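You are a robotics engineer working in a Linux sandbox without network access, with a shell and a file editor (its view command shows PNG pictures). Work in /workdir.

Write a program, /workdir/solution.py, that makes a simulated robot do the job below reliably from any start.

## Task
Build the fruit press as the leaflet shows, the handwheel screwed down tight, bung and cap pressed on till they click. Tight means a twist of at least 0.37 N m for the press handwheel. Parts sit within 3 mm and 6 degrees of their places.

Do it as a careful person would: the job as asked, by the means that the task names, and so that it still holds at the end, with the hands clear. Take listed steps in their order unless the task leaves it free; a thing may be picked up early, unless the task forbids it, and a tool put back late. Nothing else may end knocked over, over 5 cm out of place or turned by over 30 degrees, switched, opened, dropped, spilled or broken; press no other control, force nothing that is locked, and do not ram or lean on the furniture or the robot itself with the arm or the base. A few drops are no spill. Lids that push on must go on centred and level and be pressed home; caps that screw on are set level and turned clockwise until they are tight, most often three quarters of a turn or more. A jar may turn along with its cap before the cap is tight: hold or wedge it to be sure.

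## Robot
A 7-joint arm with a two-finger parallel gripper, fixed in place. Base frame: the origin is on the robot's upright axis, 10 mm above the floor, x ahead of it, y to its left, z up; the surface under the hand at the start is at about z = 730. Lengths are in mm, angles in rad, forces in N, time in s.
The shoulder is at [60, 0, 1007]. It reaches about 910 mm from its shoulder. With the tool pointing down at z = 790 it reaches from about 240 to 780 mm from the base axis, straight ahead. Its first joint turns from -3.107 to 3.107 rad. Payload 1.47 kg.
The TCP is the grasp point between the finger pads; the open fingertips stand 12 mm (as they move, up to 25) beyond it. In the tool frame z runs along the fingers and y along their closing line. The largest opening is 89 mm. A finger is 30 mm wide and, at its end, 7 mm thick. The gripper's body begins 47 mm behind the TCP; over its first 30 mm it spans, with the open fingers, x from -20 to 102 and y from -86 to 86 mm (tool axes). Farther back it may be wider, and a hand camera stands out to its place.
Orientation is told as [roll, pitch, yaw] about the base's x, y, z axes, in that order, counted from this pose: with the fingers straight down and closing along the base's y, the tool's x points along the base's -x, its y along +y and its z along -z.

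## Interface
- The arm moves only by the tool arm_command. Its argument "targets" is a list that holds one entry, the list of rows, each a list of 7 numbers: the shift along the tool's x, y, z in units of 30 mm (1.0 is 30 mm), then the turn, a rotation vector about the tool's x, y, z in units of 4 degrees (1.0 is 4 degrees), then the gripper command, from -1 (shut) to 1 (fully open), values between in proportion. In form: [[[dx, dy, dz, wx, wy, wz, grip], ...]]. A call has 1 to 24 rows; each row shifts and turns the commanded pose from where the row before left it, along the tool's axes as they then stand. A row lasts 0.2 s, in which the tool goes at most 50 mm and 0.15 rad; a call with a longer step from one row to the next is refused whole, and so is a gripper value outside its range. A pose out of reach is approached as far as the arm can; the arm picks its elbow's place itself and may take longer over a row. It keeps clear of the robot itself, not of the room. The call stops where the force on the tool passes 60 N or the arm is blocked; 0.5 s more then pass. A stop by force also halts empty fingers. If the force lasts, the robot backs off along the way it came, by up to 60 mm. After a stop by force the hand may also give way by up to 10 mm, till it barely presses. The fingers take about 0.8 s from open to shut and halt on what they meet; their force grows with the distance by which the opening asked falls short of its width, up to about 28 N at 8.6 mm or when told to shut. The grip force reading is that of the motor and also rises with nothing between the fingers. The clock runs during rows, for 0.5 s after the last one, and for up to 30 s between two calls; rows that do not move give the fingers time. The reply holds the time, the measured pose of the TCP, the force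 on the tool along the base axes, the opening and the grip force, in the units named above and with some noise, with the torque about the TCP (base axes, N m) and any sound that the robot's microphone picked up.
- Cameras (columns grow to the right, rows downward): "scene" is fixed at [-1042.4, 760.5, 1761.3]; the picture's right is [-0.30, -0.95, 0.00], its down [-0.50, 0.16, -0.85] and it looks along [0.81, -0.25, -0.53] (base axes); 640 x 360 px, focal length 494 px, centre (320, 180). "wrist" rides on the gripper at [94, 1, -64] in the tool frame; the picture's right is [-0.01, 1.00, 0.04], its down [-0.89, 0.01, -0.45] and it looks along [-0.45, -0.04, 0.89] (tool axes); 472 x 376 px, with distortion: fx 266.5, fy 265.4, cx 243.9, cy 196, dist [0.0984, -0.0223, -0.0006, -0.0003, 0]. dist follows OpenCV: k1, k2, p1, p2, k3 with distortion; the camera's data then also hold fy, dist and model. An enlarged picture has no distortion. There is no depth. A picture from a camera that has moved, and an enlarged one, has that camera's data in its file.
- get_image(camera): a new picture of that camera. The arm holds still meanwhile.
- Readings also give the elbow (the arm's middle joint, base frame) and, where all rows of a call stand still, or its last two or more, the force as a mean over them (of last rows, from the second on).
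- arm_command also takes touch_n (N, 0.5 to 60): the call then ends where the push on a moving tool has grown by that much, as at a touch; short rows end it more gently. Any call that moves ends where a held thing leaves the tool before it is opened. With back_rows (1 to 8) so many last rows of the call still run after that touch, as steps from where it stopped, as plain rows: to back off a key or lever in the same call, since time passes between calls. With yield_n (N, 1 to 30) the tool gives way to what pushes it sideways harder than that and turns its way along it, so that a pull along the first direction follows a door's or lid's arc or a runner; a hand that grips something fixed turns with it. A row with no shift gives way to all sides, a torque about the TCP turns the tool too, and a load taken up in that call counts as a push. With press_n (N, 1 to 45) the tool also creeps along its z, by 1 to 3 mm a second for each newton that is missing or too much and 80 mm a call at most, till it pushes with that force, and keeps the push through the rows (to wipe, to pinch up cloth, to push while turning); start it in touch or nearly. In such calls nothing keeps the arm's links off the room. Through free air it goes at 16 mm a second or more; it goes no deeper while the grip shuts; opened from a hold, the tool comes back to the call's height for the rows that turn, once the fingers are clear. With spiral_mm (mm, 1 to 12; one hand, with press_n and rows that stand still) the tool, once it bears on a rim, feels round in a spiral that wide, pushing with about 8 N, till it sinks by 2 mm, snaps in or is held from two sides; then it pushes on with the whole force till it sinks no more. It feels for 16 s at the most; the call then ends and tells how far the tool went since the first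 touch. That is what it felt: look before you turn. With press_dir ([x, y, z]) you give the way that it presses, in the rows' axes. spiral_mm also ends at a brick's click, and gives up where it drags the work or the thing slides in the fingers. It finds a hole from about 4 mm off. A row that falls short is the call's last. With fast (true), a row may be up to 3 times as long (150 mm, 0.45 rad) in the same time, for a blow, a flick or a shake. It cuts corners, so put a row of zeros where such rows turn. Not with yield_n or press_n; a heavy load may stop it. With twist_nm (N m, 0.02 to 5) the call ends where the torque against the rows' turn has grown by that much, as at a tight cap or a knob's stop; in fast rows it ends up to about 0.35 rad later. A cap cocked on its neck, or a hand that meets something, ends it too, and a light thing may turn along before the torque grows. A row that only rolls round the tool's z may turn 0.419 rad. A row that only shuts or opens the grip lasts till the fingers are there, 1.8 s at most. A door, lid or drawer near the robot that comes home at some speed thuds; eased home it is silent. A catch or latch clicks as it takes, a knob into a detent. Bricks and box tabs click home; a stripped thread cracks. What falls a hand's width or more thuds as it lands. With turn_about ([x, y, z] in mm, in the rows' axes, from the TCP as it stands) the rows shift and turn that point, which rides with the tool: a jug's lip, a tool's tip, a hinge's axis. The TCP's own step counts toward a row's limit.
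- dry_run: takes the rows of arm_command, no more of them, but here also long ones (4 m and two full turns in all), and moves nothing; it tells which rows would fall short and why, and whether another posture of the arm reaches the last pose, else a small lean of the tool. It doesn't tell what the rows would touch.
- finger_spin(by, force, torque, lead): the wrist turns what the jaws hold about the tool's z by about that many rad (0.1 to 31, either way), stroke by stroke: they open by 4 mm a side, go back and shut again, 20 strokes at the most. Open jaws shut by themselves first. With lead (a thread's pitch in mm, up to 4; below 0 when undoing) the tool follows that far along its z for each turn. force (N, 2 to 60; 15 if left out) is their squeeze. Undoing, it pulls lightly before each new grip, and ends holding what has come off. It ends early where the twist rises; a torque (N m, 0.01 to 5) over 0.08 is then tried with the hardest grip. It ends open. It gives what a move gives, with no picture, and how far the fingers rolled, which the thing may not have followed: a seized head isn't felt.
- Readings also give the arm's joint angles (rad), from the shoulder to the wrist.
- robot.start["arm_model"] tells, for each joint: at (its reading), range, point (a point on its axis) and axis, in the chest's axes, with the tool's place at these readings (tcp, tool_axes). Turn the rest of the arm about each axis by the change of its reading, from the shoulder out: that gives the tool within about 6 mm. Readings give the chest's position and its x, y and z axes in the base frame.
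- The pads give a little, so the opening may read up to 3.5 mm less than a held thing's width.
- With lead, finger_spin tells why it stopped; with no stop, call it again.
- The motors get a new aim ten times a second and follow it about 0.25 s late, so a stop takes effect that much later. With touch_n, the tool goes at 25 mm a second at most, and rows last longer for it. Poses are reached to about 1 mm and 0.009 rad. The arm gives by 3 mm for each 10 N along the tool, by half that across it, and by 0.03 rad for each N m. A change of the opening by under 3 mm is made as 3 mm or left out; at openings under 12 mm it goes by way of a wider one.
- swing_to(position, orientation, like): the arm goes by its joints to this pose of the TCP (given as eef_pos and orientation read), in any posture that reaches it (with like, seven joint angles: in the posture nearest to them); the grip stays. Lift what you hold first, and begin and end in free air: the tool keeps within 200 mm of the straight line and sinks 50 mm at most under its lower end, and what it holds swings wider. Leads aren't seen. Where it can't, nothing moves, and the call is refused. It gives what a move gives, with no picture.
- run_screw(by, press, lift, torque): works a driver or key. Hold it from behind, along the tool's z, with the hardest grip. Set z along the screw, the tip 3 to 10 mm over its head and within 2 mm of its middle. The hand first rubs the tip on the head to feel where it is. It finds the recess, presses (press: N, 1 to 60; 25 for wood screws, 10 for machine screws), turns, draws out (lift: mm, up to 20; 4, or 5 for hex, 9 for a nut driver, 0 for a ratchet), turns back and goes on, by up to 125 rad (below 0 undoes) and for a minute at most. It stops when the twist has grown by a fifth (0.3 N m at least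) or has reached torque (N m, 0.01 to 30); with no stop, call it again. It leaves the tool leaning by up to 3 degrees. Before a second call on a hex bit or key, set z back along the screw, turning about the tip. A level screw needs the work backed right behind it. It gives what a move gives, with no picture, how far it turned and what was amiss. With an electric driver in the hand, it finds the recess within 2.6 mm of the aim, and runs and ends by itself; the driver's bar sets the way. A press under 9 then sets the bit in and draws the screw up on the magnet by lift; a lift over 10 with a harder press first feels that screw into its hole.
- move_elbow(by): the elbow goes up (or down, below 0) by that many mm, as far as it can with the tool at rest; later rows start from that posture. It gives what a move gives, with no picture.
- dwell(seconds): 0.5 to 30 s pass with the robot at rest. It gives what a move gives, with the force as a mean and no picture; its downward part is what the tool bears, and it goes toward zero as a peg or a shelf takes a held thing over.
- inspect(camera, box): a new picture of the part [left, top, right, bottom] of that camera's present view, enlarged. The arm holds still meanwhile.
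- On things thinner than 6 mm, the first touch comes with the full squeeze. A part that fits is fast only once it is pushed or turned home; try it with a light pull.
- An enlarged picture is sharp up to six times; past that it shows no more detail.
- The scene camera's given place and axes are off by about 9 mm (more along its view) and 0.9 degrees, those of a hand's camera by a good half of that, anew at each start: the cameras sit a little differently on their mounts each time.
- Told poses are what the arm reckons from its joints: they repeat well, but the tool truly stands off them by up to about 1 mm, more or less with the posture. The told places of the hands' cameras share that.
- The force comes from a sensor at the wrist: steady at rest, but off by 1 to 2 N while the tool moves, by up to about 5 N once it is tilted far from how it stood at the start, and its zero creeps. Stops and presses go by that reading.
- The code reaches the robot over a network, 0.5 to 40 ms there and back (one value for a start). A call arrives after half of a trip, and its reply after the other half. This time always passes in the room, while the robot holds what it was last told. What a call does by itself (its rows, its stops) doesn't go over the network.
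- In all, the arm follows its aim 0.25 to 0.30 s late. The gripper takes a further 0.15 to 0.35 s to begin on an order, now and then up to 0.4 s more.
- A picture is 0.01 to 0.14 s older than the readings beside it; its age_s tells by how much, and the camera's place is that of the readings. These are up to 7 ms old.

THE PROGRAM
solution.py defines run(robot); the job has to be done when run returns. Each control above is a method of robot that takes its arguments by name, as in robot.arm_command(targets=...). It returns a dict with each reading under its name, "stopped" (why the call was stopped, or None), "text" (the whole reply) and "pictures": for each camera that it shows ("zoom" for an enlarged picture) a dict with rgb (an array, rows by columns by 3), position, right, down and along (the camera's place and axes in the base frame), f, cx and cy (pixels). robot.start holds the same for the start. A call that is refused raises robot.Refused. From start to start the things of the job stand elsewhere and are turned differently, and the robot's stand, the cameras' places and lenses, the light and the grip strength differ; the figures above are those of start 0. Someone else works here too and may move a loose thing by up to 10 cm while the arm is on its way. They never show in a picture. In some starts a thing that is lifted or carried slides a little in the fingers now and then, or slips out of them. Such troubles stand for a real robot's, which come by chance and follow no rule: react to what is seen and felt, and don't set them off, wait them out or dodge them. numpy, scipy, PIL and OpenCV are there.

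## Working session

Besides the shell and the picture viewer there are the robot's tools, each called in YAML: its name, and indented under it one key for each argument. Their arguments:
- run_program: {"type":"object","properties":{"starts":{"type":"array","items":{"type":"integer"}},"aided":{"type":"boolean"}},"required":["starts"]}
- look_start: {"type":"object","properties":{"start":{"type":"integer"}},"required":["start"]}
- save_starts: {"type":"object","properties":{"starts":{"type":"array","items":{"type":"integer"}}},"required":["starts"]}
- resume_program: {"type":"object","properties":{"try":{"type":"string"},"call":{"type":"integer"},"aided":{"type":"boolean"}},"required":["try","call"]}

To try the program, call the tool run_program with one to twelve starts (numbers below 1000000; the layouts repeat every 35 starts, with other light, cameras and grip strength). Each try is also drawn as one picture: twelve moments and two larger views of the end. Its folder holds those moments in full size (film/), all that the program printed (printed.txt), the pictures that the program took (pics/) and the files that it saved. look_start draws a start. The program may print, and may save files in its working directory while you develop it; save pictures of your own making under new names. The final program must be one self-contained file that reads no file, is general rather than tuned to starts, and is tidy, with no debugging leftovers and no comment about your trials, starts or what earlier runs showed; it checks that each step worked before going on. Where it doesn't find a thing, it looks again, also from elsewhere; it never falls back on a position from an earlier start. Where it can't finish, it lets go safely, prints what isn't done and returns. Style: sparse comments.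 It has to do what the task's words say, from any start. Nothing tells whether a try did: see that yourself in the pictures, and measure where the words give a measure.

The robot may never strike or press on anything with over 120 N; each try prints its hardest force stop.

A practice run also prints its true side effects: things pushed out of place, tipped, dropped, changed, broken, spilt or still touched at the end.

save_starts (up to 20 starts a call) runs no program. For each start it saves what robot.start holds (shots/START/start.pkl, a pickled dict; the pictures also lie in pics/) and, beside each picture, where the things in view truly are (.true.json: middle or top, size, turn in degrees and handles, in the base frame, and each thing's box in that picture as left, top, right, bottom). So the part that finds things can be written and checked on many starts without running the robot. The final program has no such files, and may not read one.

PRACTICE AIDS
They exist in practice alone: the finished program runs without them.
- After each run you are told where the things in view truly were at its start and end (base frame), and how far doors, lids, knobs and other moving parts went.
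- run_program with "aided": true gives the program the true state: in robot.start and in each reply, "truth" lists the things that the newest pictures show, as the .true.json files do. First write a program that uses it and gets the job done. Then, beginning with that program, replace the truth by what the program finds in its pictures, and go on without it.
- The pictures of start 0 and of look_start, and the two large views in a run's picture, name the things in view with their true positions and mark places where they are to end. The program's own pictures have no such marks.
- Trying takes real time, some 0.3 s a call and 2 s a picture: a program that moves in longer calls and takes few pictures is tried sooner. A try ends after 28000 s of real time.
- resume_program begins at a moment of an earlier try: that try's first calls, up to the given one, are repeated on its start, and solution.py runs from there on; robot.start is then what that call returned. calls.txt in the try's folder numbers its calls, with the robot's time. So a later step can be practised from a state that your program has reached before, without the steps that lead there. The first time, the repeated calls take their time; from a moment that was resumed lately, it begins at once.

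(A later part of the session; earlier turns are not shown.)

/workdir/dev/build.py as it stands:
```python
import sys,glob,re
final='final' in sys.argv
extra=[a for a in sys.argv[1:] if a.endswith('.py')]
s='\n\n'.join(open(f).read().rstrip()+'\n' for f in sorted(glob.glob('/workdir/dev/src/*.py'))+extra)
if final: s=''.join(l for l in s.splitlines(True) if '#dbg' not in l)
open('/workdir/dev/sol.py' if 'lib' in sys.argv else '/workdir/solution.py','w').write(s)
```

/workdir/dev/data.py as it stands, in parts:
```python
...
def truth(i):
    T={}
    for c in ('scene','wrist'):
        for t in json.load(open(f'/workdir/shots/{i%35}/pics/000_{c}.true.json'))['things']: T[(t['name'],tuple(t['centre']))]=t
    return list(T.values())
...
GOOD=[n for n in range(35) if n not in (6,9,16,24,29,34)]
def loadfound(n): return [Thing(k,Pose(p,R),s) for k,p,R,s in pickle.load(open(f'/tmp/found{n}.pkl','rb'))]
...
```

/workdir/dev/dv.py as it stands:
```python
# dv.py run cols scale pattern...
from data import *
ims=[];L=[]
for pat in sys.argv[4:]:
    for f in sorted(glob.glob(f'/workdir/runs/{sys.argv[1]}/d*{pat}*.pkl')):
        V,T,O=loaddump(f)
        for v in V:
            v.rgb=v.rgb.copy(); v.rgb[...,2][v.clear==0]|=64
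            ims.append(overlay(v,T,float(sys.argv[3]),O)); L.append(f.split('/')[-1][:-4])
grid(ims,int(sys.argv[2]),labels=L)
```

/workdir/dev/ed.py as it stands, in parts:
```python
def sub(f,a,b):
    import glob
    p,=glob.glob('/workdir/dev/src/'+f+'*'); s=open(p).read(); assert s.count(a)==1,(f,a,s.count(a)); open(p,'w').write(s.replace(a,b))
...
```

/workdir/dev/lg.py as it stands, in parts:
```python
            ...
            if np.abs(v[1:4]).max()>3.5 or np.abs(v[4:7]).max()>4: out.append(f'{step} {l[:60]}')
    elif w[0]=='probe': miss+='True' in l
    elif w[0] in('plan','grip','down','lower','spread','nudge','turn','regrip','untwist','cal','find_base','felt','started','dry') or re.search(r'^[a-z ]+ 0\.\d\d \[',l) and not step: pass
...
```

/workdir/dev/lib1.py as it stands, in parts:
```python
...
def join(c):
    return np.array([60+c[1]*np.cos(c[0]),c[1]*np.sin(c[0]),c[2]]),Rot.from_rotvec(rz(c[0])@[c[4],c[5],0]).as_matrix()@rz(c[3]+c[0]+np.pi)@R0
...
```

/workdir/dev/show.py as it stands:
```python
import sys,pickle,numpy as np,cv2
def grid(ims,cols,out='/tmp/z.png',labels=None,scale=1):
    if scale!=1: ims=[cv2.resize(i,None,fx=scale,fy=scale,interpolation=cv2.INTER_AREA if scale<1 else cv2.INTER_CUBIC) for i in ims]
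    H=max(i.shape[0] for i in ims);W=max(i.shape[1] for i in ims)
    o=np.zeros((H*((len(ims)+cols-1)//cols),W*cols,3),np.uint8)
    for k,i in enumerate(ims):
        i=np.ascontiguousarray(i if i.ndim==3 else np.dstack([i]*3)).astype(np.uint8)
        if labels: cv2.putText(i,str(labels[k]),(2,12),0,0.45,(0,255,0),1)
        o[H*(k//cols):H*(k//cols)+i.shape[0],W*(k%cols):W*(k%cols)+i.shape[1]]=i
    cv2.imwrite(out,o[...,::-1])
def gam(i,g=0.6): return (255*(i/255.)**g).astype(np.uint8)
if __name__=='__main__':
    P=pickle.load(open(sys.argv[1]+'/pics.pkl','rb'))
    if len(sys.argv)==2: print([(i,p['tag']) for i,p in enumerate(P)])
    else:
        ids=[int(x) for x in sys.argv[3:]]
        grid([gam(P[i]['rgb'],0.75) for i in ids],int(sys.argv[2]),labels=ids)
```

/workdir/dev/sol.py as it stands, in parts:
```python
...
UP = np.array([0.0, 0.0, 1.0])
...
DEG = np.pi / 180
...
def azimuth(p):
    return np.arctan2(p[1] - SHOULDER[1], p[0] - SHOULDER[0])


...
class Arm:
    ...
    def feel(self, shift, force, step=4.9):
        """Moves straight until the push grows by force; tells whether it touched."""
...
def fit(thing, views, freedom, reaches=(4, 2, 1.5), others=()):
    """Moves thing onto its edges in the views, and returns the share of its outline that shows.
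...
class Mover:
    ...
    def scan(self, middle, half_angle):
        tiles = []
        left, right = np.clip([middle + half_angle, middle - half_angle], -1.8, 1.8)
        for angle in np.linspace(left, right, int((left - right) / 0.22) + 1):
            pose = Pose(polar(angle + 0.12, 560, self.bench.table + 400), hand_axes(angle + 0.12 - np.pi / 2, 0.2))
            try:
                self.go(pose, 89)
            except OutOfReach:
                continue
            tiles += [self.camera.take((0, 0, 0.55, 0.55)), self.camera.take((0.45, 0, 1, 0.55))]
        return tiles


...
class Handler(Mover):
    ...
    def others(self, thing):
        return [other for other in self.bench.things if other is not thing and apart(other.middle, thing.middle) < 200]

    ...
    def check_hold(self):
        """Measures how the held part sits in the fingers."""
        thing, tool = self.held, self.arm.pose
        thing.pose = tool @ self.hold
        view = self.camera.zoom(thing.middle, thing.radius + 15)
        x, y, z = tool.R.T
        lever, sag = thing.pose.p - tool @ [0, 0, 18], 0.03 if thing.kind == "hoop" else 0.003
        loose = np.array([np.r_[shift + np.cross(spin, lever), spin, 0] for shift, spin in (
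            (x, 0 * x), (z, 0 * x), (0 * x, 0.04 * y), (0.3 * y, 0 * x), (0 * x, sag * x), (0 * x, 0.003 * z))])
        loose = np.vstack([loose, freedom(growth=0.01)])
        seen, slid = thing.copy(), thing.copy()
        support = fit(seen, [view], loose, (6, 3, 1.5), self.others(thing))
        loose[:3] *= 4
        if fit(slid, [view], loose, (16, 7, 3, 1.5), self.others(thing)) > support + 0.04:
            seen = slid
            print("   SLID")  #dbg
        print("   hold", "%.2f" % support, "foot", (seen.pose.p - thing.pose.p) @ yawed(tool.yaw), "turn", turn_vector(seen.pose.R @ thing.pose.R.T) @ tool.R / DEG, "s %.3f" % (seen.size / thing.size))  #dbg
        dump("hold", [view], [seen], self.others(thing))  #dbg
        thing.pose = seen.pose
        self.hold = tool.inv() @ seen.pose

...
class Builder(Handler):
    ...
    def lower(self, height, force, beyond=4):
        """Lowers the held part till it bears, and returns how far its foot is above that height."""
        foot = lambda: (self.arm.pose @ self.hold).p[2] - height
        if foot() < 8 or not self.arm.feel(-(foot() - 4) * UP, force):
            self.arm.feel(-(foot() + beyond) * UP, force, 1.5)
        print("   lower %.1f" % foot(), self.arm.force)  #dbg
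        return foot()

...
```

View /tmp/z.png

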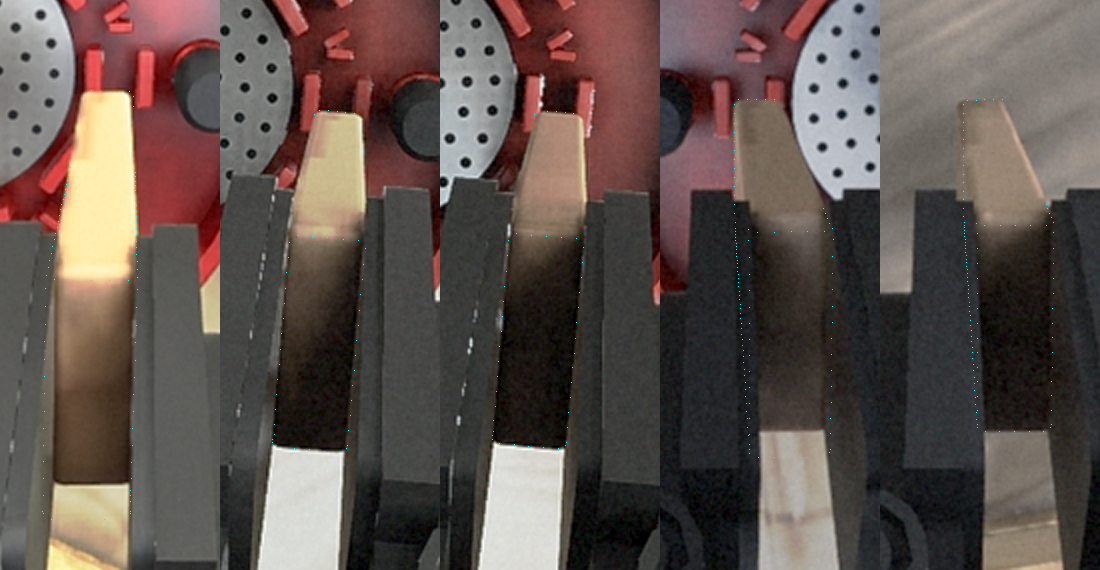

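```bash
cd /workdir/dev; python3 dv.py 048_start1 3 0.9 018_look; grep -n "stave\|plan" ../runs/048_start9/printed.txt | sed -n 14,30p | cut -c1-150
```

```text
102:stave: it slipped out of the fingers
103:   look_for stave ['0.33', '0.13', '0.11'] [600.4 297.8 749.8] [ -1.1 112.8   4.7]
105:   plan 4.7 [  0.5 622.  776.5  -1.    0.5   0.3] [  0.4 620.7 799.6   1.7   1.    0.2]
106:   check stave 0.74 [-0.5 -0.3  0.3] yaw 0.3 tilt 90.3 s 1.006 twin 0.76
110:   plan 1.7 [  0.4 610.5 845.6   0.1   0.   -0.4] [  0.1 451.3 878.4  -1.4  -0.4  -0.1]
111:   check stave 0.77 [-0.1 -1.7 -0.3] yaw 0.8 tilt 0.8 s 0.996 
118:stave: the stave does not go down
121:   plan 1.1 [  0.4 613.2 845.6  -0.9  -0.4  -0.3] [  0.1 451.3 878.4  -1.4  -0.4  -0.1]
122:   check stave 0.70 [-3.9  1.8 -0.2] yaw 0.6 tilt 0.6 s 0.996 
129:stave: the stave does not go down
132:   plan 1.1 [  0.4 613.2 845.6  -0.9  -0.4  -0.3] [  0.1 451.3 878.4  -1.4  -0.4  -0.1]
133:   check stave 0.60 [-0.4 -0.5 -0.2] yaw 0.3 tilt 0.3 s 0.997 
148:stave: the stave does not go down
149:Stopped: the stave does not go down. Not fitted: stave, stave, stave, stave, stave, stave, stave, stave, stave, stave, hoop, pressing plate, block
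```

View /tmp/z.png

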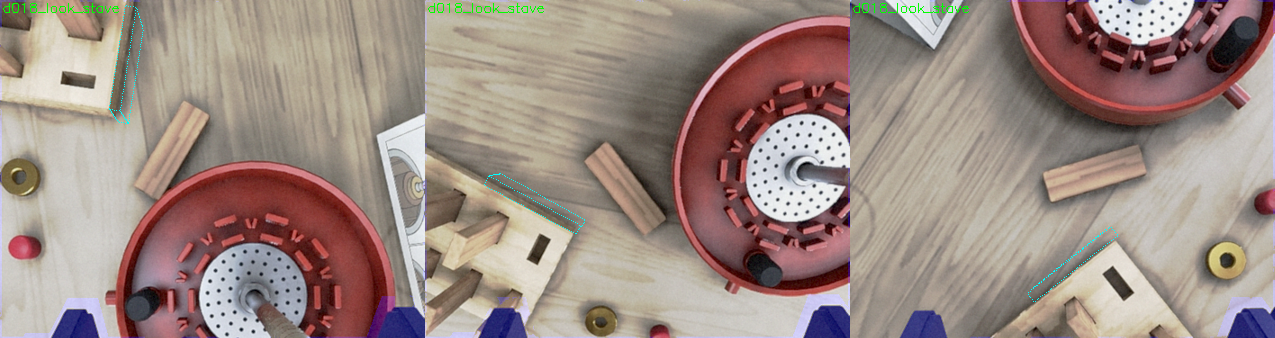

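```bash
cd /workdir/dev && cat > t1.py <<'E'
from data import *
o=[]
for n in range(35):
    T=truth(n); a=[azimuth(np.array(t['centre']))/DEG for t in T]
    if n in GOOD: a+=[azimuth(t.middle)/DEG for t in loadfound(n) if t.kind!='leaflet']
    o.append(f'{n}:{min(a):.0f},{max(a):.0f}')
print(' '.join(o))
E
python3 t1.py; grep -n "^cap\|^bung\|^thrust" ../runs/048_start1/printed.txt ../runs/042_start1/printed.txt; grep -B2 -A1 "left the tool" ../runs/011_start1/printed.txt | cut -c1-250 | head; grep -l "left the tool" ../runs/*/printed.txt; grep -B6 -A1 "left the tool" ../runs/048_start1/calls.txt | cut -c1-200;  tail -3 ../runs/048_start1/calls.txt | cut -c1-200
```

```text
0:-10,97 1:-53,40 2:-7,83 3:13,93 4:-27,68 5:-38,69 6:-86,13 7:-5,77 8:-6,86 9:-52,46 10:-40,45 11:-97,-5 12:9,91 13:-36,67 14:-1,93 15:-70,16 16:-43,35 17:-7,89 18:-50,63 19:-14,79 20:-8,83 21:-38,62 22:-39,52 23:1,92 24:-113,-32 25:-6,92 26:-44,45 27:-20,68 28:-46,36 29:-46,44 30:-1,96 31:-1,83 32:-1,81 33:-91,14 34:-83,2
../runs/048_start1/printed.txt:10:thrust ring 0.17 [420.6 112.2 752.3]
../runs/048_start1/printed.txt:11:bung 0.05 [416.3  31.  758.6]
../runs/048_start1/printed.txt:12:cap 0.17 [565.4  96.3 758.4]
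../runs/048_start1/printed.txt:16:bung 122.2
../runs/042_start1/printed.txt:8:thrust ring 0.17 [420.4 112.4 752.2]
../runs/042_start1/printed.txt:9:bung 0.05 [403.3  28.4 758.5]
../runs/042_start1/printed.txt:10:cap 0.14 [564.8  96.7 758.4]
../runs/042_start1/printed.txt:12:bung 62.9
../runs/042_start1/printed.txt:54:bung: the bung would not go in
../runs/042_start1/printed.txt:88:bung: the bung would not go in
../runs/042_start1/printed.txt:122:bung: the bung would not go in
../runs/042_start1/printed.txt:156:bung: the bung would not go in
../runs/042_start1/printed.txt:190:bung: the bung would not go in
../runs/042_start1/printed.txt:224:bung: the bung would not go in
grip [428.2, 206.9, 849.2] F [0.5, -0.3, 0.5] M [0.07, 0.1, 0.01] w 10.0 {}
lift [428.3, 206.6, 889.0] F [0.5, -0.2, -0.1] M [0.03, 0.09, -0.01] w 10.4 {}
None [507.0, 100.3, 1060.3] F [0.2, -0.3, 0.4] M [0.02, 0.03, 0.0] w 0.0 {'stopped': 'stopped in row 18: the held thing left the tool; the command', 'heard': 'thud'}
0 [-16.9 -15.  -15.4]
../runs/011_start1/printed.txt
../runs/048_start1/printed.txt
../runs/048_start9/printed.txt
257 352.8 s swing_to
258 354.0 s arm_command
259 354.7 s swing_to
```

```bash
cd /workdir/dev && cat ed.py && cat > t1.py <<'E'
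from ed import *
sub('h_','''        if fit(slid, [view], loose, (16, 7, 3, 1.5), self.others(thing)) > support + 0.04:''','''        if thing.kind != "stave" and fit(slid, [view], loose, (16, 7, 3, 1.5), self.others(thing)) > support + 0.04:''')
sub('i_','''        if foot() < 8 or not self.arm.feel(-(foot() - 4) * UP, force):
            self.arm.feel(-(foot() + beyond) * UP, force, 1.5)
        print("   lower %.1f" % foot(), self.arm.force)  #dbg
''','''        for extra in (0, 2, 5):
            if foot() < 8 or not self.arm.feel(-(foot() - 4) * UP, force + extra):
                self.arm.feel(-(foot() + beyond) * UP, force + extra, 1.5)
            print("   lower %.1f" % foot(), self.arm.force)  #dbg
            if foot() < 2.5:
                break
''')
sub('g_','-1.8, 1.8)','-2.1, 1.8)')
E
python3 t1.py; cd ..; python3 dev/build.py; sed -i "s/elif w\[0\]=='probe'/elif w[0]=='lower' and abs(float(w[1]))>2.4: out.append(f'{step}:low{w[1]}')\n    elif w[0]=='probe'/" dev/lg.py
```

```text
def sub(f,a,b):
    import glob
    p,=glob.glob('/workdir/dev/src/'+f+'*'); s=open(p).read(); assert s.count(a)==1,(f,a,s.count(a)); open(p,'w').write(s.replace(a,b))
def between(f,a,b):
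    import glob
    s=open(glob.glob('/workdir/dev/src/'+f+'*')[0]).read(); return s[s.index(a):s.index(b) if b else None]
def replace(f,a,b,new): sub(f,between(f,a,b),new)
```

run_program:
  starts: [24,29,34,15,27,33,0,2,3,5,7,8]

```text
start 24: the program ran to its end; ended at 409 s after 362 calls; force stops 0; side effects: press bung on the floor; picture: runs/049_start24/film.png
truly, at the start (base frame, mm): oak stave middle [677.0, -393.0, 800.0], turned 93.0 degrees; oak stave middle [634.0, -395.0, 800.0], turned 93.0 degrees; oak stave middle [592.0, -397.0, 800.0], turned 93.0 degrees; oak stave middle [549.0, -399.0, 800.0], turned 93.0 degrees; oak stave middle [506.0, -401.0, 800.0], turned 93.0 degrees; oak stave middle [680.0, -458.0, 800.0], turned 93.0 degrees; oak stave middle [637.0, -460.0, 800.0], turned -89.0 degrees; oak stave middle [595.0, -462.0, 800.0], turned 93.0 degrees; oak stave middle [552.0, -464.0, 800.0], turned 93.0 degrees; oak stave middle [509.0, -466.0, 800.0], turned 93.0 degrees; basket hoop middle [89.0, -449.0, 758.0], turned -179.0 degrees; drain grid middle [-140.0, -479.0, 756.0], turned 39.0 degrees; pressing plate middle [181.0, -630.0, 778.0], turned 168.0 degrees; pressing block middle [-131.0, -698.0, 758.0], turned 164.0 degrees; pressing block middle [-63.0, -424.0, 758.0], turned 138.0 degrees; thrust ring middle [263.0, -373.0, 752.0], turned -177.0 degrees
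truly, at the end (base frame, mm): oak stave middle [677.0, -393.0, 800.0], turned 93.0 degrees; oak stave middle [634.0, -395.0, 800.0], turned 93.0 degrees; oak stave middle [592.0, -397.0, 800.0], turned 93.0 degrees; oak stave middle [549.0, -399.0, 800.0], turned 93.0 degrees; oak stave middle [506.0, -401.0, 800.0], turned 93.0 degrees; oak stave middle [680.0, -458.0, 800.0], turned 93.0 degrees; oak stave middle [637.0, -460.0, 800.0], turned -89.0 degrees; oak stave middle [595.0, -462.0, 800.0], turned 93.0 degrees; oak stave middle [552.0, -464.0, 800.0], turned 93.0 degrees; oak stave middle [509.0, -466.0, 800.0], turned 93.0 degrees; basket hoop middle [89.0, -449.0, 758.0], turned -179.0 degrees; drain grid middle [-140.0, -479.0, 756.0], turned 39.0 degrees; pressing plate middle [181.0, -630.0, 778.0], turned 168.0 degrees; pressing block middle [-63.0, -424.0, 758.0], turned 138.0 degrees; thrust ring middle [263.0, -373.0, 752.0], turned -177.0 degrees; press handwheel middle [67.0, -664.0, 757.0], turned 81.0 degrees

start 29: the program ran to its end; ended at 1171 s after 831 calls; force stops 0; side effects: none; picture: runs/049_start29/film.png
truly, at the start (base frame, mm): oak stave middle [384.0, 316.0, 783.0], turned -180.0 degrees; oak stave middle [384.0, 277.0, 783.0], turned -180.0 degrees; oak stave middle [384.0, 238.0, 783.0], turned -180.0 degrees; oak stave middle [384.0, 199.0, 783.0], turned -180.0 degrees; oak stave middle [384.0, 160.0, 783.0], turned -180.0 degrees; oak stave middle [443.0, 316.0, 783.0], turned -180.0 degrees; oak stave middle [443.0, 277.0, 783.0], turned -180.0 degrees; oak stave middle [443.0, 238.0, 783.0], turned -180.0 degrees; oak stave middle [443.0, 199.0, 783.0], turned -180.0 degrees;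 oak stave middle [443.0, 160.0, 783.0], turned 177.0 degrees; basket hoop middle [429.0, -270.0, 745.0], turned 91.0 degrees; drain grid middle [506.0, -462.0, 743.0], turned 37.0 degrees; pressing plate middle [740.0, -452.0, 763.0], turned -30.0 degrees; pressing block middle [632.0, -297.0, 745.0], turned -12.0 degrees; pressing block middle [349.0, -73.0, 745.0], turned -131.0 degrees; thrust ring middle [585.0, 139.0, 739.0], turned 69.0 degrees
truly, at the end (base frame, mm): oak stave middle [496.0, 39.0, 809.0], turned -171.0 degrees; oak stave middle [551.0, 10.0, 809.0], turned 116.0 degrees; oak stave middle [540.0, -52.0, 809.0], turned -136.0 degrees; oak stave middle [478.0, -60.0, 809.0], turned 151.0 degrees; oak stave middle [451.0, -4.0, 809.0], turned -100.0 degrees; oak stave middle [528.0, 33.0, 809.0], turned 152.0 degrees; oak stave middle [556.0, -23.0, 809.0], turned -99.0 degrees; oak stave middle [511.0, -66.0, 809.0], turned -172.0 degrees; oak stave middle [455.0, -37.0, 809.0], turned -65.0 degrees; oak stave middle [466.0, 24.0, 809.0], turned -136.0 degrees; basket hoop middle [504.0, -13.0, 843.0], turned 131.0 degrees; pressing plate middle [503.0, -14.0, 810.0], turned 56.0 degrees; pressing block middle [503.0, -13.0, 847.0], turned -133.0 degrees; pressing block middle [503.0, -12.0, 865.0], turned 63.0 degrees; thrust ring middle [504.0, -13.0, 878.0], turned 52.0 degrees; press handwheel middle [503.0, -13.0, 890.0], turned 89.0 degrees

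start 34: the program ran to its end; ended at 1079 s after 753 calls; force stops 0; side effects: none; picture: runs/049_start34/film.png
truly, at the start (base frame, mm): oak stave middle [705.0, 18.0, 785.0], turned 139.0 degrees; oak stave middle [679.0, -12.0, 785.0], turned 139.0 degrees; oak stave middle [654.0, -42.0, 785.0], turned 139.0 degrees; oak stave middle [628.0, -71.0, 785.0], turned 139.0 degrees; oak stave middle [602.0, -101.0, 785.0], turned 139.0 degrees; oak stave middle [750.0, -21.0, 785.0], turned -39.0 degrees; oak stave middle [725.0, -51.0, 785.0], turned 139.0 degrees; oak stave middle [699.0, -81.0, 785.0], turned 139.0 degrees; oak stave middle [673.0, -111.0, 785.0], turned 139.0 degrees; oak stave middle [647.0, -140.0, 785.0], turned 139.0 degrees; basket hoop middle [208.0, -429.0, 747.0], turned -146.0 degrees; drain grid middle [130.0, -591.0, 745.0], turned 20.0 degrees; pressing plate middle [406.0, -588.0, 765.0], turned 63.0 degrees; pressing block middle [543.0, -177.0, 747.0], turned -13.0 degrees; pressing block middle [313.0, -501.0, 747.0], turned -63.0 degrees; thrust ring middle [612.0, -232.0, 741.0], turned 151.0 degrees
truly, at the end (base frame, mm): oak stave middle [513.0, -269.0, 811.0], turned 157.0 degrees; oak stave middle [545.0, -323.0, 811.0], turned 85.0 degrees; oak stave middle [505.0, -370.0, 811.0], turned -167.0 degrees; oak stave middle [447.0, -346.0, 811.0], turned 121.0 degrees; oak stave middle [451.0, -284.0, 811.0], turned -131.0 degrees; oak stave middle [538.0, -291.0, 811.0], turned -59.0 degrees; oak stave middle [532.0, -354.0, 811.0], turned -131.0 degrees; oak stave middle [471.0, -368.0, 811.0], turned 157.0 degrees; oak stave middle [439.0, -314.0, 811.0], turned 86.0 degrees;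 oak stave middle [480.0, -267.0, 811.0], turned -167.0 degrees; basket hoop middle [492.0, -319.0, 846.0], turned -120.0 degrees; pressing plate middle [492.0, -318.0, 812.0], turned 76.0 degrees; pressing block middle [493.0, -318.0, 850.0], turned -16.0 degrees; pressing block middle [492.0, -319.0, 868.0], turned -50.0 degrees; thrust ring middle [492.0, -318.0, 881.0], turned 118.0 degrees; press handwheel middle [492.0, -318.0, 893.0], turned -120.0 degrees

start 15: the program ran to its end; ended at 1380 s after 1023 calls; force stops 0; side effects: none; picture: runs/049_start15/film.png
truly, at the start (base frame, mm): oak stave middle [701.0, 178.0, 793.0], turned 142.0 degrees; oak stave middle [676.0, 146.0, 793.0], turned 142.0 degrees; oak stave middle [651.0, 115.0, 793.0], turned 142.0 degrees; oak stave middle [626.0, 83.0, 793.0], turned 142.0 degrees; oak stave middle [601.0, 51.0, 793.0], turned 142.0 degrees; oak stave middle [749.0, 140.0, 793.0], turned 142.0 degrees; oak stave middle [724.0, 108.0, 793.0], turned 142.0 degrees; oak stave middle [699.0, 77.0, 793.0], turned 142.0 degrees; oak stave middle [674.0, 45.0, 793.0], turned 142.0 degrees; oak stave middle [649.0, 14.0, 793.0], turned 142.0 degrees; basket hoop middle [383.0, -341.0, 754.0], turned 118.0 degrees; drain grid middle [252.0, -516.0, 751.0], turned 66.0 degrees; pressing plate middle [541.0, -390.0, 773.0], turned 71.0 degrees; pressing block middle [597.0, -493.0, 753.0], turned 129.0 degrees; pressing block middle [535.0, -547.0, 753.0], turned -151.0 degrees; thrust ring middle [502.0, -70.0, 748.0], turned 94.0 degrees
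truly, at the end (base frame, mm): oak stave middle [612.0, -146.0, 819.0], turned 154.0 degrees; oak stave middle [642.0, -202.0, 819.0], turned 81.0 degrees; oak stave middle [597.0, -248.0, 819.0], turned -171.0 degrees; oak stave middle [540.0, -219.0, 819.0], turned 118.0 degrees; oak stave middle [550.0, -156.0, 820.0], turned -137.0 degrees; oak stave middle [636.0, -169.0, 819.0], turned 117.0 degrees; oak stave middle [627.0, -232.0, 819.0], turned -135.0 degrees; oak stave middle [564.0, -243.0, 819.0], turned 153.0 degrees; oak stave middle [535.0, -186.0, 819.0], turned 81.0 degrees; oak stave middle [580.0, -143.0, 820.0], turned -171.0 degrees; basket hoop middle [589.0, -195.0, 855.0], turned 142.0 degrees; pressing plate middle [589.0, -194.0, 820.0], turned 95.0 degrees; pressing block middle [589.0, -195.0, 859.0], turned 166.0 degrees; pressing block middle [589.0, -195.0, 878.0], turned -127.0 degrees; thrust ring middle [588.0, -195.0, 891.0], turned -23.0 degrees; press handwheel middle [588.0, -194.0, 903.0], turned 164.0 degrees

start 27: the program ran to its end; ended at 1049 s after 751 calls; force stops 1, the hardest at 60 N; side effects: none; picture: runs/049_start27/film.png
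truly, at the start (base frame, mm): oak stave middle [335.0, 678.0, 784.0], turned -173.0 degrees; oak stave middle [340.0, 638.0, 784.0], turned -173.0 degrees; oak stave middle [345.0, 598.0, 784.0], turned -173.0 degrees; oak stave middle [350.0, 558.0, 784.0], turned -173.0 degrees; oak stave middle [355.0, 518.0, 784.0], turned -173.0 degrees; oak stave middle [396.0, 685.0, 784.0], turned -173.0 degrees; oak stave middle [401.0, 645.0, 784.0], turned -173.0 degrees; oak stave middle [406.0, 605.0, 784.0], turned -176.0 degrees; oak stave middle [411.0, 565.0, 784.0], turned -173.0 degrees; oak stave middle [416.0, 525.0, 784.0], turned -173.0 degrees; basket hoop middle [454.0, 54.0, 745.0], turned -87.0 degrees; drain grid middle [413.0, -84.0, 743.0], turned 18.0 degrees; pressing plate middle [554.0, -181.0, 764.0], turned 12.0 degrees; pressing block middle [601.0, 94.0, 745.0], turned -72.0 degrees; pressing block middle [716.0, -67.0, 745.0], turned 46.0 degrees; thrust ring middle [355.0, 238.0, 739.0], turned -41.0 degrees
truly, at the end (base frame, mm): oak stave middle [485.0, 375.0, 811.0], turned -120.0 degrees; oak stave middle [542.0, 404.0, 811.0], turned 170.0 degrees; oak stave middle [588.0, 359.0, 811.0], turned -81.0 degrees; oak stave middle [558.0, 301.0, 811.0], turned -152.0 degrees; oak stave middle [494.0, 312.0, 811.0], turned 135.0 degrees; oak stave middle [509.0, 399.0, 811.0], turned -152.0 degrees; oak stave middle [573.0, 389.0, 811.0], turned 135.0 degrees; oak stave middle [583.0, 325.0, 811.0], turned -118.0 degrees; oak stave middle [524.0, 296.0, 811.0], turned 171.0 degrees; oak stave middle [480.0, 342.0, 811.0], turned -81.0 degrees; basket hoop middle [534.0, 350.0, 847.0], turned -44.0 degrees; pressing plate middle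 [534.0, 351.0, 812.0], turned -85.0 degrees; pressing block middle [534.0, 350.0, 850.0], turned -64.0 degrees; pressing block middle [534.0, 350.0, 869.0], turned -141.0 degrees; thrust ring middle [534.0, 351.0, 883.0], turned -48.0 degrees; press handwheel middle [534.0, 350.0, 895.0], turned -78.0 degrees

start 33: the program ran to its end; ended at 504 s after 374 calls; force stops 0; side effects: none; picture: runs/049_start33/film.png
truly, at the start (base frame, mm): oak stave middle [534.0, 24.0, 794.0], turned 149.0 degrees; oak stave middle [513.0, -10.0, 794.0], turned 149.0 degrees; oak stave middle [492.0, -44.0, 794.0], turned 146.0 degrees; oak stave middle [471.0, -78.0, 794.0], turned 149.0 degrees; oak stave middle [450.0, -112.0, 794.0], turned 149.0 degrees; oak stave middle [586.0, -8.0, 794.0], turned 149.0 degrees; oak stave middle [565.0, -42.0, 794.0], turned 149.0 degrees; oak stave middle [544.0, -76.0, 794.0], turned 149.0 degrees; oak stave middle [523.0, -110.0, 794.0], turned 149.0 degrees; oak stave middle [502.0, -144.0, 794.0], turned 149.0 degrees; basket hoop middle [177.0, -453.0, 756.0], turned -104.0 degrees; drain grid middle [51.0, -634.0, 754.0], turned -70.0 degrees; pressing plate middle [315.0, -550.0, 774.0], turned 132.0 degrees; pressing block middle [440.0, -645.0, 755.0], turned -70.0 degrees; pressing block middle [583.0, 133.0, 755.0], turned 61.0 degrees; thrust ring middle [277.0, -159.0, 750.0], turned -83.0 degrees
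truly, at the end (base frame, mm): oak stave middle [534.0, 24.0, 794.0], turned 149.0 degrees; oak stave middle [513.0, -10.0, 794.0], turned 149.0 degrees; oak stave middle [465.0, -117.0, 770.0], turned 152.0 degrees; oak stave middle [313.0, -319.0, 821.0], turned 117.0 degrees; oak stave middle [323.0, -257.0, 821.0], turned -135.0 degrees; oak stave middle [585.0, -8.0, 794.0], turned 149.0 degrees; oak stave middle [565.0, -42.0, 794.0], turned 149.0 degrees; oak stave middle [336.0, -343.0, 821.0], turned 153.0 degrees; oak stave middle [308.0, -286.0, 821.0], turned 81.0 degrees; oak stave middle [353.0, -242.0, 821.0], turned -171.0 degrees; basket hoop middle [177.0, -453.0, 756.0], turned -104.0 degrees; drain grid middle [361.0, -295.0, 786.0], turned -75.0 degrees; pressing plate middle [315.0, -550.0, 774.0], turned 132.0 degrees; pressing block middle [440.0, -645.0, 755.0], turned -70.0 degrees; pressing block middle [583.0, 133.0, 755.0], turned 61.0 degrees; thrust ring middle [277.0, -159.0, 750.0], turned -83.0 degrees

start 0: the program ran to its end; ended at 1216 s after 858 calls; force stops 0; side effects: none; picture: runs/049_start0/film.png
truly, at the start (base frame, mm): oak stave middle [-2.0, 480.0, 782.0], turned -103.0 degrees; oak stave middle [40.0, 470.0, 782.0], turned -103.0 degrees; oak stave middle [82.0, 461.0, 782.0], turned -103.0 degrees; oak stave middle [123.0, 451.0, 782.0], turned -103.0 degrees; oak stave middle [165.0, 442.0, 782.0], turned -103.0 degrees; oak stave middle [13.0, 543.0, 782.0], turned -103.0 degrees; oak stave middle [54.0, 534.0, 782.0], turned -103.0 degrees; oak stave middle [96.0, 524.0, 782.0], turned -103.0 degrees; oak stave middle [138.0, 515.0, 782.0], turned -103.0 degrees; oak stave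 middle [179.0, 505.0, 782.0], turned -103.0 degrees; basket hoop middle [464.0, 130.0, 741.0], turned -166.0 degrees; drain grid middle [600.0, -76.0, 739.0], turned -120.0 degrees; pressing plate middle [797.0, 195.0, 761.0], turned -133.0 degrees; pressing block middle [705.0, -110.0, 741.0], turned -142.0 degrees; pressing block middle [644.0, 24.0, 741.0], turned 125.0 degrees; thrust ring middle [267.0, 198.0, 734.0], turned -125.0 degrees
truly, at the end (base frame, mm): oak stave middle [371.0, 314.0, 811.0], turned -64.0 degrees; oak stave middle [381.0, 378.0, 811.0], turned -136.0 degrees; oak stave middle [446.0, 390.0, 811.0], turned 151.0 degrees; oak stave middle [477.0, 329.0, 811.0], turned -99.0 degrees; oak stave middle [428.0, 282.0, 811.0], turned -172.0 degrees; oak stave middle [363.0, 348.0, 811.0], turned -100.0 degrees; oak stave middle [411.0, 395.0, 811.0], turned -172.0 degrees; oak stave middle [471.0, 364.0, 811.0], turned -64.0 degrees; oak stave middle [459.0, 297.0, 811.0], turned -136.0 degrees; oak stave middle [394.0, 290.0, 811.0], turned 152.0 degrees; basket hoop middle [419.0, 336.0, 849.0], turned -137.0 degrees; pressing plate middle [421.0, 339.0, 812.0], turned 114.0 degrees; pressing block middle [419.0, 339.0, 873.0], turned 129.0 degrees; pressing block middle [420.0, 339.0, 852.0], turned 171.0 degrees; thrust ring middle [420.0, 339.0, 887.0], turned 72.0 degrees; press handwheel middle [420.0, 339.0, 900.0], turned -120.0 degrees

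start 2: the program ran to its end; ended at 1191 s after 840 calls; force stops 0; side effects: none; picture: runs/049_start2/film.png
truly, at the start (base frame, mm): oak stave middle [120.0, 502.0, 797.0], turned -137.0 degrees; oak stave middle [147.0, 473.0, 797.0], turned -137.0 degrees; oak stave middle [174.0, 444.0, 797.0], turned -137.0 degrees; oak stave middle [200.0, 416.0, 797.0], turned -137.0 degrees; oak stave middle [227.0, 387.0, 797.0], turned -137.0 degrees; oak stave middle [164.0, 543.0, 797.0], turned -137.0 degrees; oak stave middle [191.0, 514.0, 797.0], turned -137.0 degrees; oak stave middle [218.0, 485.0, 797.0], turned -137.0 degrees; oak stave middle [244.0, 456.0, 797.0], turned -137.0 degrees; oak stave middle [271.0, 428.0, 797.0], turned -137.0 degrees; basket hoop middle [476.0, 131.0, 759.0], turned -76.0 degrees; drain grid middle [606.0, -65.0, 757.0], turned -175.0 degrees; pressing plate middle [696.0, 172.0, 777.0], turned 165.0 degrees; pressing block middle [139.0, 669.0, 759.0], turned 37.0 degrees; pressing block middle [716.0, 39.0, 759.0], turned -109.0 degrees; thrust ring middle [376.0, 171.0, 753.0], turned -171.0 degrees
truly, at the end (base frame, mm): oak stave middle [431.0, 352.0, 823.0], turned 124.0 degrees; oak stave middle [434.0, 415.0, 823.0], turned -128.0 degrees; oak stave middle [492.0, 432.0, 823.0], turned 161.0 degrees; oak stave middle [528.0, 381.0, 823.0], turned -91.0 degrees; oak stave middle [490.0, 332.0, 823.0], turned -163.0 degrees; oak stave middle [422.0, 384.0, 823.0], turned -92.0 degrees; oak stave middle [459.0, 433.0, 823.0], turned -163.0 degrees; oak stave middle [518.0, 413.0, 823.0], turned 125.0 degrees; oak stave middle [516.0, 350.0, 823.0], turned -127.0 degrees; oak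 stave middle [457.0, 332.0, 823.0], turned 160.0 degrees; basket hoop middle [476.0, 382.0, 858.0], turned -62.0 degrees; pressing plate middle [475.0, 382.0, 824.0], turned -49.0 degrees; pressing block middle [474.0, 383.0, 861.0], turned -148.0 degrees; pressing block middle [475.0, 382.0, 880.0], turned 141.0 degrees; thrust ring middle [475.0, 382.0, 893.0], turned -178.0 degrees; press handwheel middle [474.0, 382.0, 905.0], turned 18.0 degrees

start 3: the program ran to its end; ended at 1169 s after 842 calls; force stops 1, the hardest at 60 N; side effects: none; picture: runs/049_start3/film.png
truly, at the start (base frame, mm): oak stave middle [25.0, 640.0, 782.0], turned -137.0 degrees; oak stave middle [53.0, 609.0, 782.0], turned -137.0 degrees; oak stave middle [81.0, 579.0, 782.0], turned -137.0 degrees; oak stave middle [109.0, 549.0, 782.0], turned -137.0 degrees; oak stave middle [137.0, 519.0, 782.0], turned -140.0 degrees; oak stave middle [71.0, 683.0, 782.0], turned -137.0 degrees; oak stave middle [99.0, 652.0, 782.0], turned -137.0 degrees; oak stave middle [127.0, 622.0, 782.0], turned -137.0 degrees; oak stave middle [155.0, 592.0, 782.0], turned -137.0 degrees; oak stave middle [183.0, 562.0, 782.0], turned -137.0 degrees; basket hoop middle [846.0, 289.0, 742.0], turned 47.0 degrees; drain grid middle [585.0, 244.0, 739.0], turned 42.0 degrees; pressing plate middle [578.0, 393.0, 761.0], turned -61.0 degrees; pressing block middle [742.0, 161.0, 741.0], turned -148.0 degrees; pressing block middle [406.0, 300.0, 741.0], turned 102.0 degrees; thrust ring middle [281.0, 406.0, 736.0], turned -115.0 degrees
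truly, at the end (base frame, mm): oak stave middle [392.0, 462.0, 809.0], turned -44.0 degrees; oak stave middle [380.0, 525.0, 809.0], turned -115.0 degrees; oak stave middle [438.0, 556.0, 809.0], turned 172.0 degrees; oak stave middle [487.0, 511.0, 809.0], turned -81.0 degrees; oak stave middle [455.0, 452.0, 809.0], turned -152.0 degrees; oak stave middle [376.0, 492.0, 809.0], turned -80.0 degrees; oak stave middle [404.0, 550.0, 809.0], turned -151.0 degrees; oak stave middle [469.0, 541.0, 809.0], turned -44.0 degrees; oak stave middle [480.0, 476.0, 809.0], turned -119.0 degrees; oak stave middle [422.0, 447.0, 809.0], turned 172.0 degrees; basket hoop middle [432.0, 504.0, 846.0], turned -162.0 degrees; drain grid middle [429.0, 501.0, 773.0], turned 57.0 degrees; pressing plate middle [578.0, 393.0, 761.0], turned -61.0 degrees; pressing block middle [742.0, 161.0, 741.0], turned -148.0 degrees; pressing block middle [406.0, 300.0, 741.0], turned 102.0 degrees; thrust ring middle [281.0, 406.0, 736.0], turned -115.0 degrees

start 5: the program did not end by itself; ended at 84 s after 75 calls; force stops 0; side effects: none; picture: runs/049_start5/film.png
truly, at the start (base frame, mm): oak stave middle [279.0, 557.0, 794.0], turned -170.0 degrees; oak stave middle [286.0, 516.0, 794.0], turned -171.0 degrees; oak stave middle [293.0, 475.0, 794.0], turned -172.0 degrees; oak stave middle [300.0, 434.0, 794.0], turned -170.0 degrees; oak stave middle [307.0, 393.0, 794.0], turned -170.0 degrees; oak stave middle [342.0, 567.0, 794.0], turned -170.0 degrees; oak stave middle [349.0, 526.0, 794.0], turned -170.0 degrees; oak stave middle [356.0, 485.0, 794.0], turned 9.0 degrees; oak stave middle [363.0, 444.0, 794.0], turned -170.0 degrees; oak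 stave middle [370.0, 403.0, 794.0], turned -170.0 degrees; basket hoop middle [344.0, -68.0, 753.0], turned -1.0 degrees; drain grid middle [391.0, -255.0, 751.0], turned 84.0 degrees; pressing plate middle [510.0, 2.0, 773.0], turned 151.0 degrees; pressing block middle [659.0, -11.0, 753.0], turned -136.0 degrees; pressing block middle [461.0, 346.0, 753.0], turned -118.0 degrees; thrust ring middle [298.0, 105.0, 747.0], turned 167.0 degrees
truly, at the end (base frame, mm): oak stave middle [279.0, 557.0, 794.0], turned -170.0 degrees; oak stave middle [286.0, 516.0, 794.0], turned -171.0 degrees; oak stave middle [293.0, 475.0, 794.0], turned -172.0 degrees; oak stave middle [300.0, 434.0, 794.0], turned -170.0 degrees; oak stave middle [307.0, 393.0, 794.0], turned -170.0 degrees; oak stave middle [342.0, 567.0, 794.0], turned -170.0 degrees; oak stave middle [349.0, 526.0, 794.0], turned -170.0 degrees; oak stave middle [356.0, 485.0, 794.0], turned 9.0 degrees; oak stave middle [363.0, 444.0, 794.0], turned -170.0 degrees; oak stave middle [370.0, 403.0, 794.0], turned -170.0 degrees; basket hoop middle [344.0, -68.0, 753.0], turned -1.0 degrees; drain grid middle [391.0, -255.0, 751.0], turned 84.0 degrees; pressing plate middle [510.0, 2.0, 773.0], turned 151.0 degrees; pressing block middle [659.0, -11.0, 753.0], turned -136.0 degrees; pressing block middle [461.0, 346.0, 753.0], turned -118.0 degrees; thrust ring middle [298.0, 105.0, 747.0], turned 167.0 degrees
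   untwist [-1.595, -0.588, 1.841, 1.335, 0.298, 1.765, 2.044]
cal 5695 [  1.1  -2.7  -3.4  -6.5  -1.6  12.3 744.5] 0.52
   find_base 0.66
full rack 0.10 [324.9 479.9 791.8]
hoop 0.15 [342.9 -67.2 754.7]
pressing plate 0.12 [509.4   1.1 774.2]
block 0.19 [460.9 346.1 754.4]
block 0.15 [658.  -11.1 754.4]
handwheel 0.10 [ 634.4 -216.3  753.4]
thrust ring 0.12 [298.1 104.9 748.5]
bung 0.12 [ 533.4 -203.5  754.6]
cap 0.10 [289.7 239.3 754.4]
drain grid 0.12 [ 390.4 -255.1  752.5]
bung 54.3

start 7: the program ran to its end; ended at 1092 s after 764 calls; force stops 0; side effects: none; picture: runs/049_start7/film.png
truly, at the start (base frame, mm): oak stave middle [227.0, 697.0, 792.0], turned -171.0 degrees; oak stave middle [233.0, 658.0, 792.0], turned -171.0 degrees; oak stave middle [239.0, 618.0, 792.0], turned -171.0 degrees; oak stave middle [246.0, 578.0, 792.0], turned -171.0 degrees; oak stave middle [252.0, 538.0, 792.0], turned -171.0 degrees; oak stave middle [287.0, 707.0, 792.0], turned -171.0 degrees; oak stave middle [294.0, 667.0, 792.0], turned -171.0 degrees; oak stave middle [300.0, 627.0, 792.0], turned -171.0 degrees; oak stave middle [306.0, 588.0, 792.0], turned -171.0 degrees; oak stave middle [312.0, 548.0, 792.0], turned -171.0 degrees; basket hoop middle [510.0, 123.0, 753.0], turned -83.0 degrees; drain grid middle [578.0, -45.0, 751.0], turned 53.0 degrees; pressing plate middle [626.0, 184.0, 772.0], turned 12.0 degrees; pressing block middle [670.0, -55.0, 753.0], turned -131.0 degrees; pressing block middle [340.0, 467.0, 753.0], turned -154.0 degrees; thrust ring middle [402.0, 466.0, 747.0], turned -31.0 degrees
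truly, at the end (base frame, mm): oak stave middle [461.0, 369.0, 819.0], turned -127.0 degrees; oak stave middle [523.0, 386.0, 819.0], turned 160.0 degrees; oak stave middle [558.0, 333.0, 819.0], turned -92.0 degrees; oak stave middle [519.0, 283.0, 819.0], turned -164.0 degrees; oak stave middle [458.0, 305.0, 819.0], turned -55.0 degrees; oak stave middle [488.0, 388.0, 819.0], turned -164.0 degrees; oak stave middle [548.0, 366.0, 819.0], turned -55.0 degrees; oak stave middle [547.0, 302.0, 819.0], turned -128.0 degrees; oak stave middle [485.0, 284.0, 819.0], turned 160.0 degrees; oak stave middle [449.0, 336.0, 819.0], turned -92.0 degrees; basket hoop middle [503.0, 334.0, 855.0], turned -63.0 degrees; pressing plate middle [504.0, 335.0, 820.0], turned -107.0 degrees; pressing block middle [503.0, 335.0, 877.0], turned 122.0 degrees; pressing block middle [504.0, 336.0, 858.0], turned -157.0 degrees; thrust ring middle [504.0, 335.0, 891.0], turned -63.0 degrees; press handwheel middle [504.0, 335.0, 903.0], turned 36.0 degrees

start 8: the program ran to its end; ended at 1130 s after 793 calls; force stops 0; side effects: none; picture: runs/049_start8/film.png
truly, at the start (base frame, mm): oak stave middle [101.0, 639.0, 791.0], turned -142.0 degrees; oak stave middle [125.0, 607.0, 791.0], turned -142.0 degrees; oak stave middle [149.0, 576.0, 791.0], turned 40.0 degrees; oak stave middle [173.0, 544.0, 791.0], turned -142.0 degrees; oak stave middle [198.0, 512.0, 791.0], turned -142.0 degrees; oak stave middle [149.0, 676.0, 791.0], turned -142.0 degrees; oak stave middle [173.0, 644.0, 791.0], turned -142.0 degrees; oak stave middle [197.0, 613.0, 791.0], turned -142.0 degrees; oak stave middle [222.0, 581.0, 791.0], turned -142.0 degrees; oak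 stave middle [246.0, 549.0, 791.0], turned -142.0 degrees; basket hoop middle [446.0, 212.0, 753.0], turned -66.0 degrees; drain grid middle [502.0, 79.0, 751.0], turned -107.0 degrees; pressing plate middle [700.0, 252.0, 772.0], turned -137.0 degrees; pressing block middle [311.0, 641.0, 753.0], turned 48.0 degrees; pressing block middle [642.0, 109.0, 753.0], turned -48.0 degrees; thrust ring middle [321.0, 225.0, 747.0], turned 59.0 degrees
truly, at the end (base frame, mm): oak stave middle [320.0, 384.0, 818.0], turned -69.0 degrees; oak stave middle [338.0, 446.0, 818.0], turned -143.0 degrees; oak stave middle [402.0, 447.0, 818.0], turned -35.0 degrees; oak stave middle [422.0, 387.0, 818.0], turned -109.0 degrees; oak stave middle [371.0, 349.0, 818.0], turned -179.0 degrees; oak stave middle [319.0, 418.0, 818.0], turned -106.0 degrees; oak stave middle [369.0, 456.0, 818.0], turned -179.0 degrees; oak stave middle [421.0, 420.0, 818.0], turned -70.0 degrees; oak stave middle [404.0, 360.0, 818.0], turned -142.0 degrees; oak stave middle [340.0, 358.0, 818.0], turned 148.0 degrees; basket hoop middle [370.0, 402.0, 853.0], turned -34.0 degrees; pressing plate middle [372.0, 403.0, 819.0], turned -112.0 degrees; pressing block middle [371.0, 404.0, 857.0], turned -107.0 degrees; pressing block middle [370.0, 403.0, 876.0], turned -163.0 degrees; thrust ring middle [370.0, 403.0, 889.0], turned 77.0 degrees; press handwheel middle [371.0, 403.0, 901.0], turned 42.0 degrees
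```

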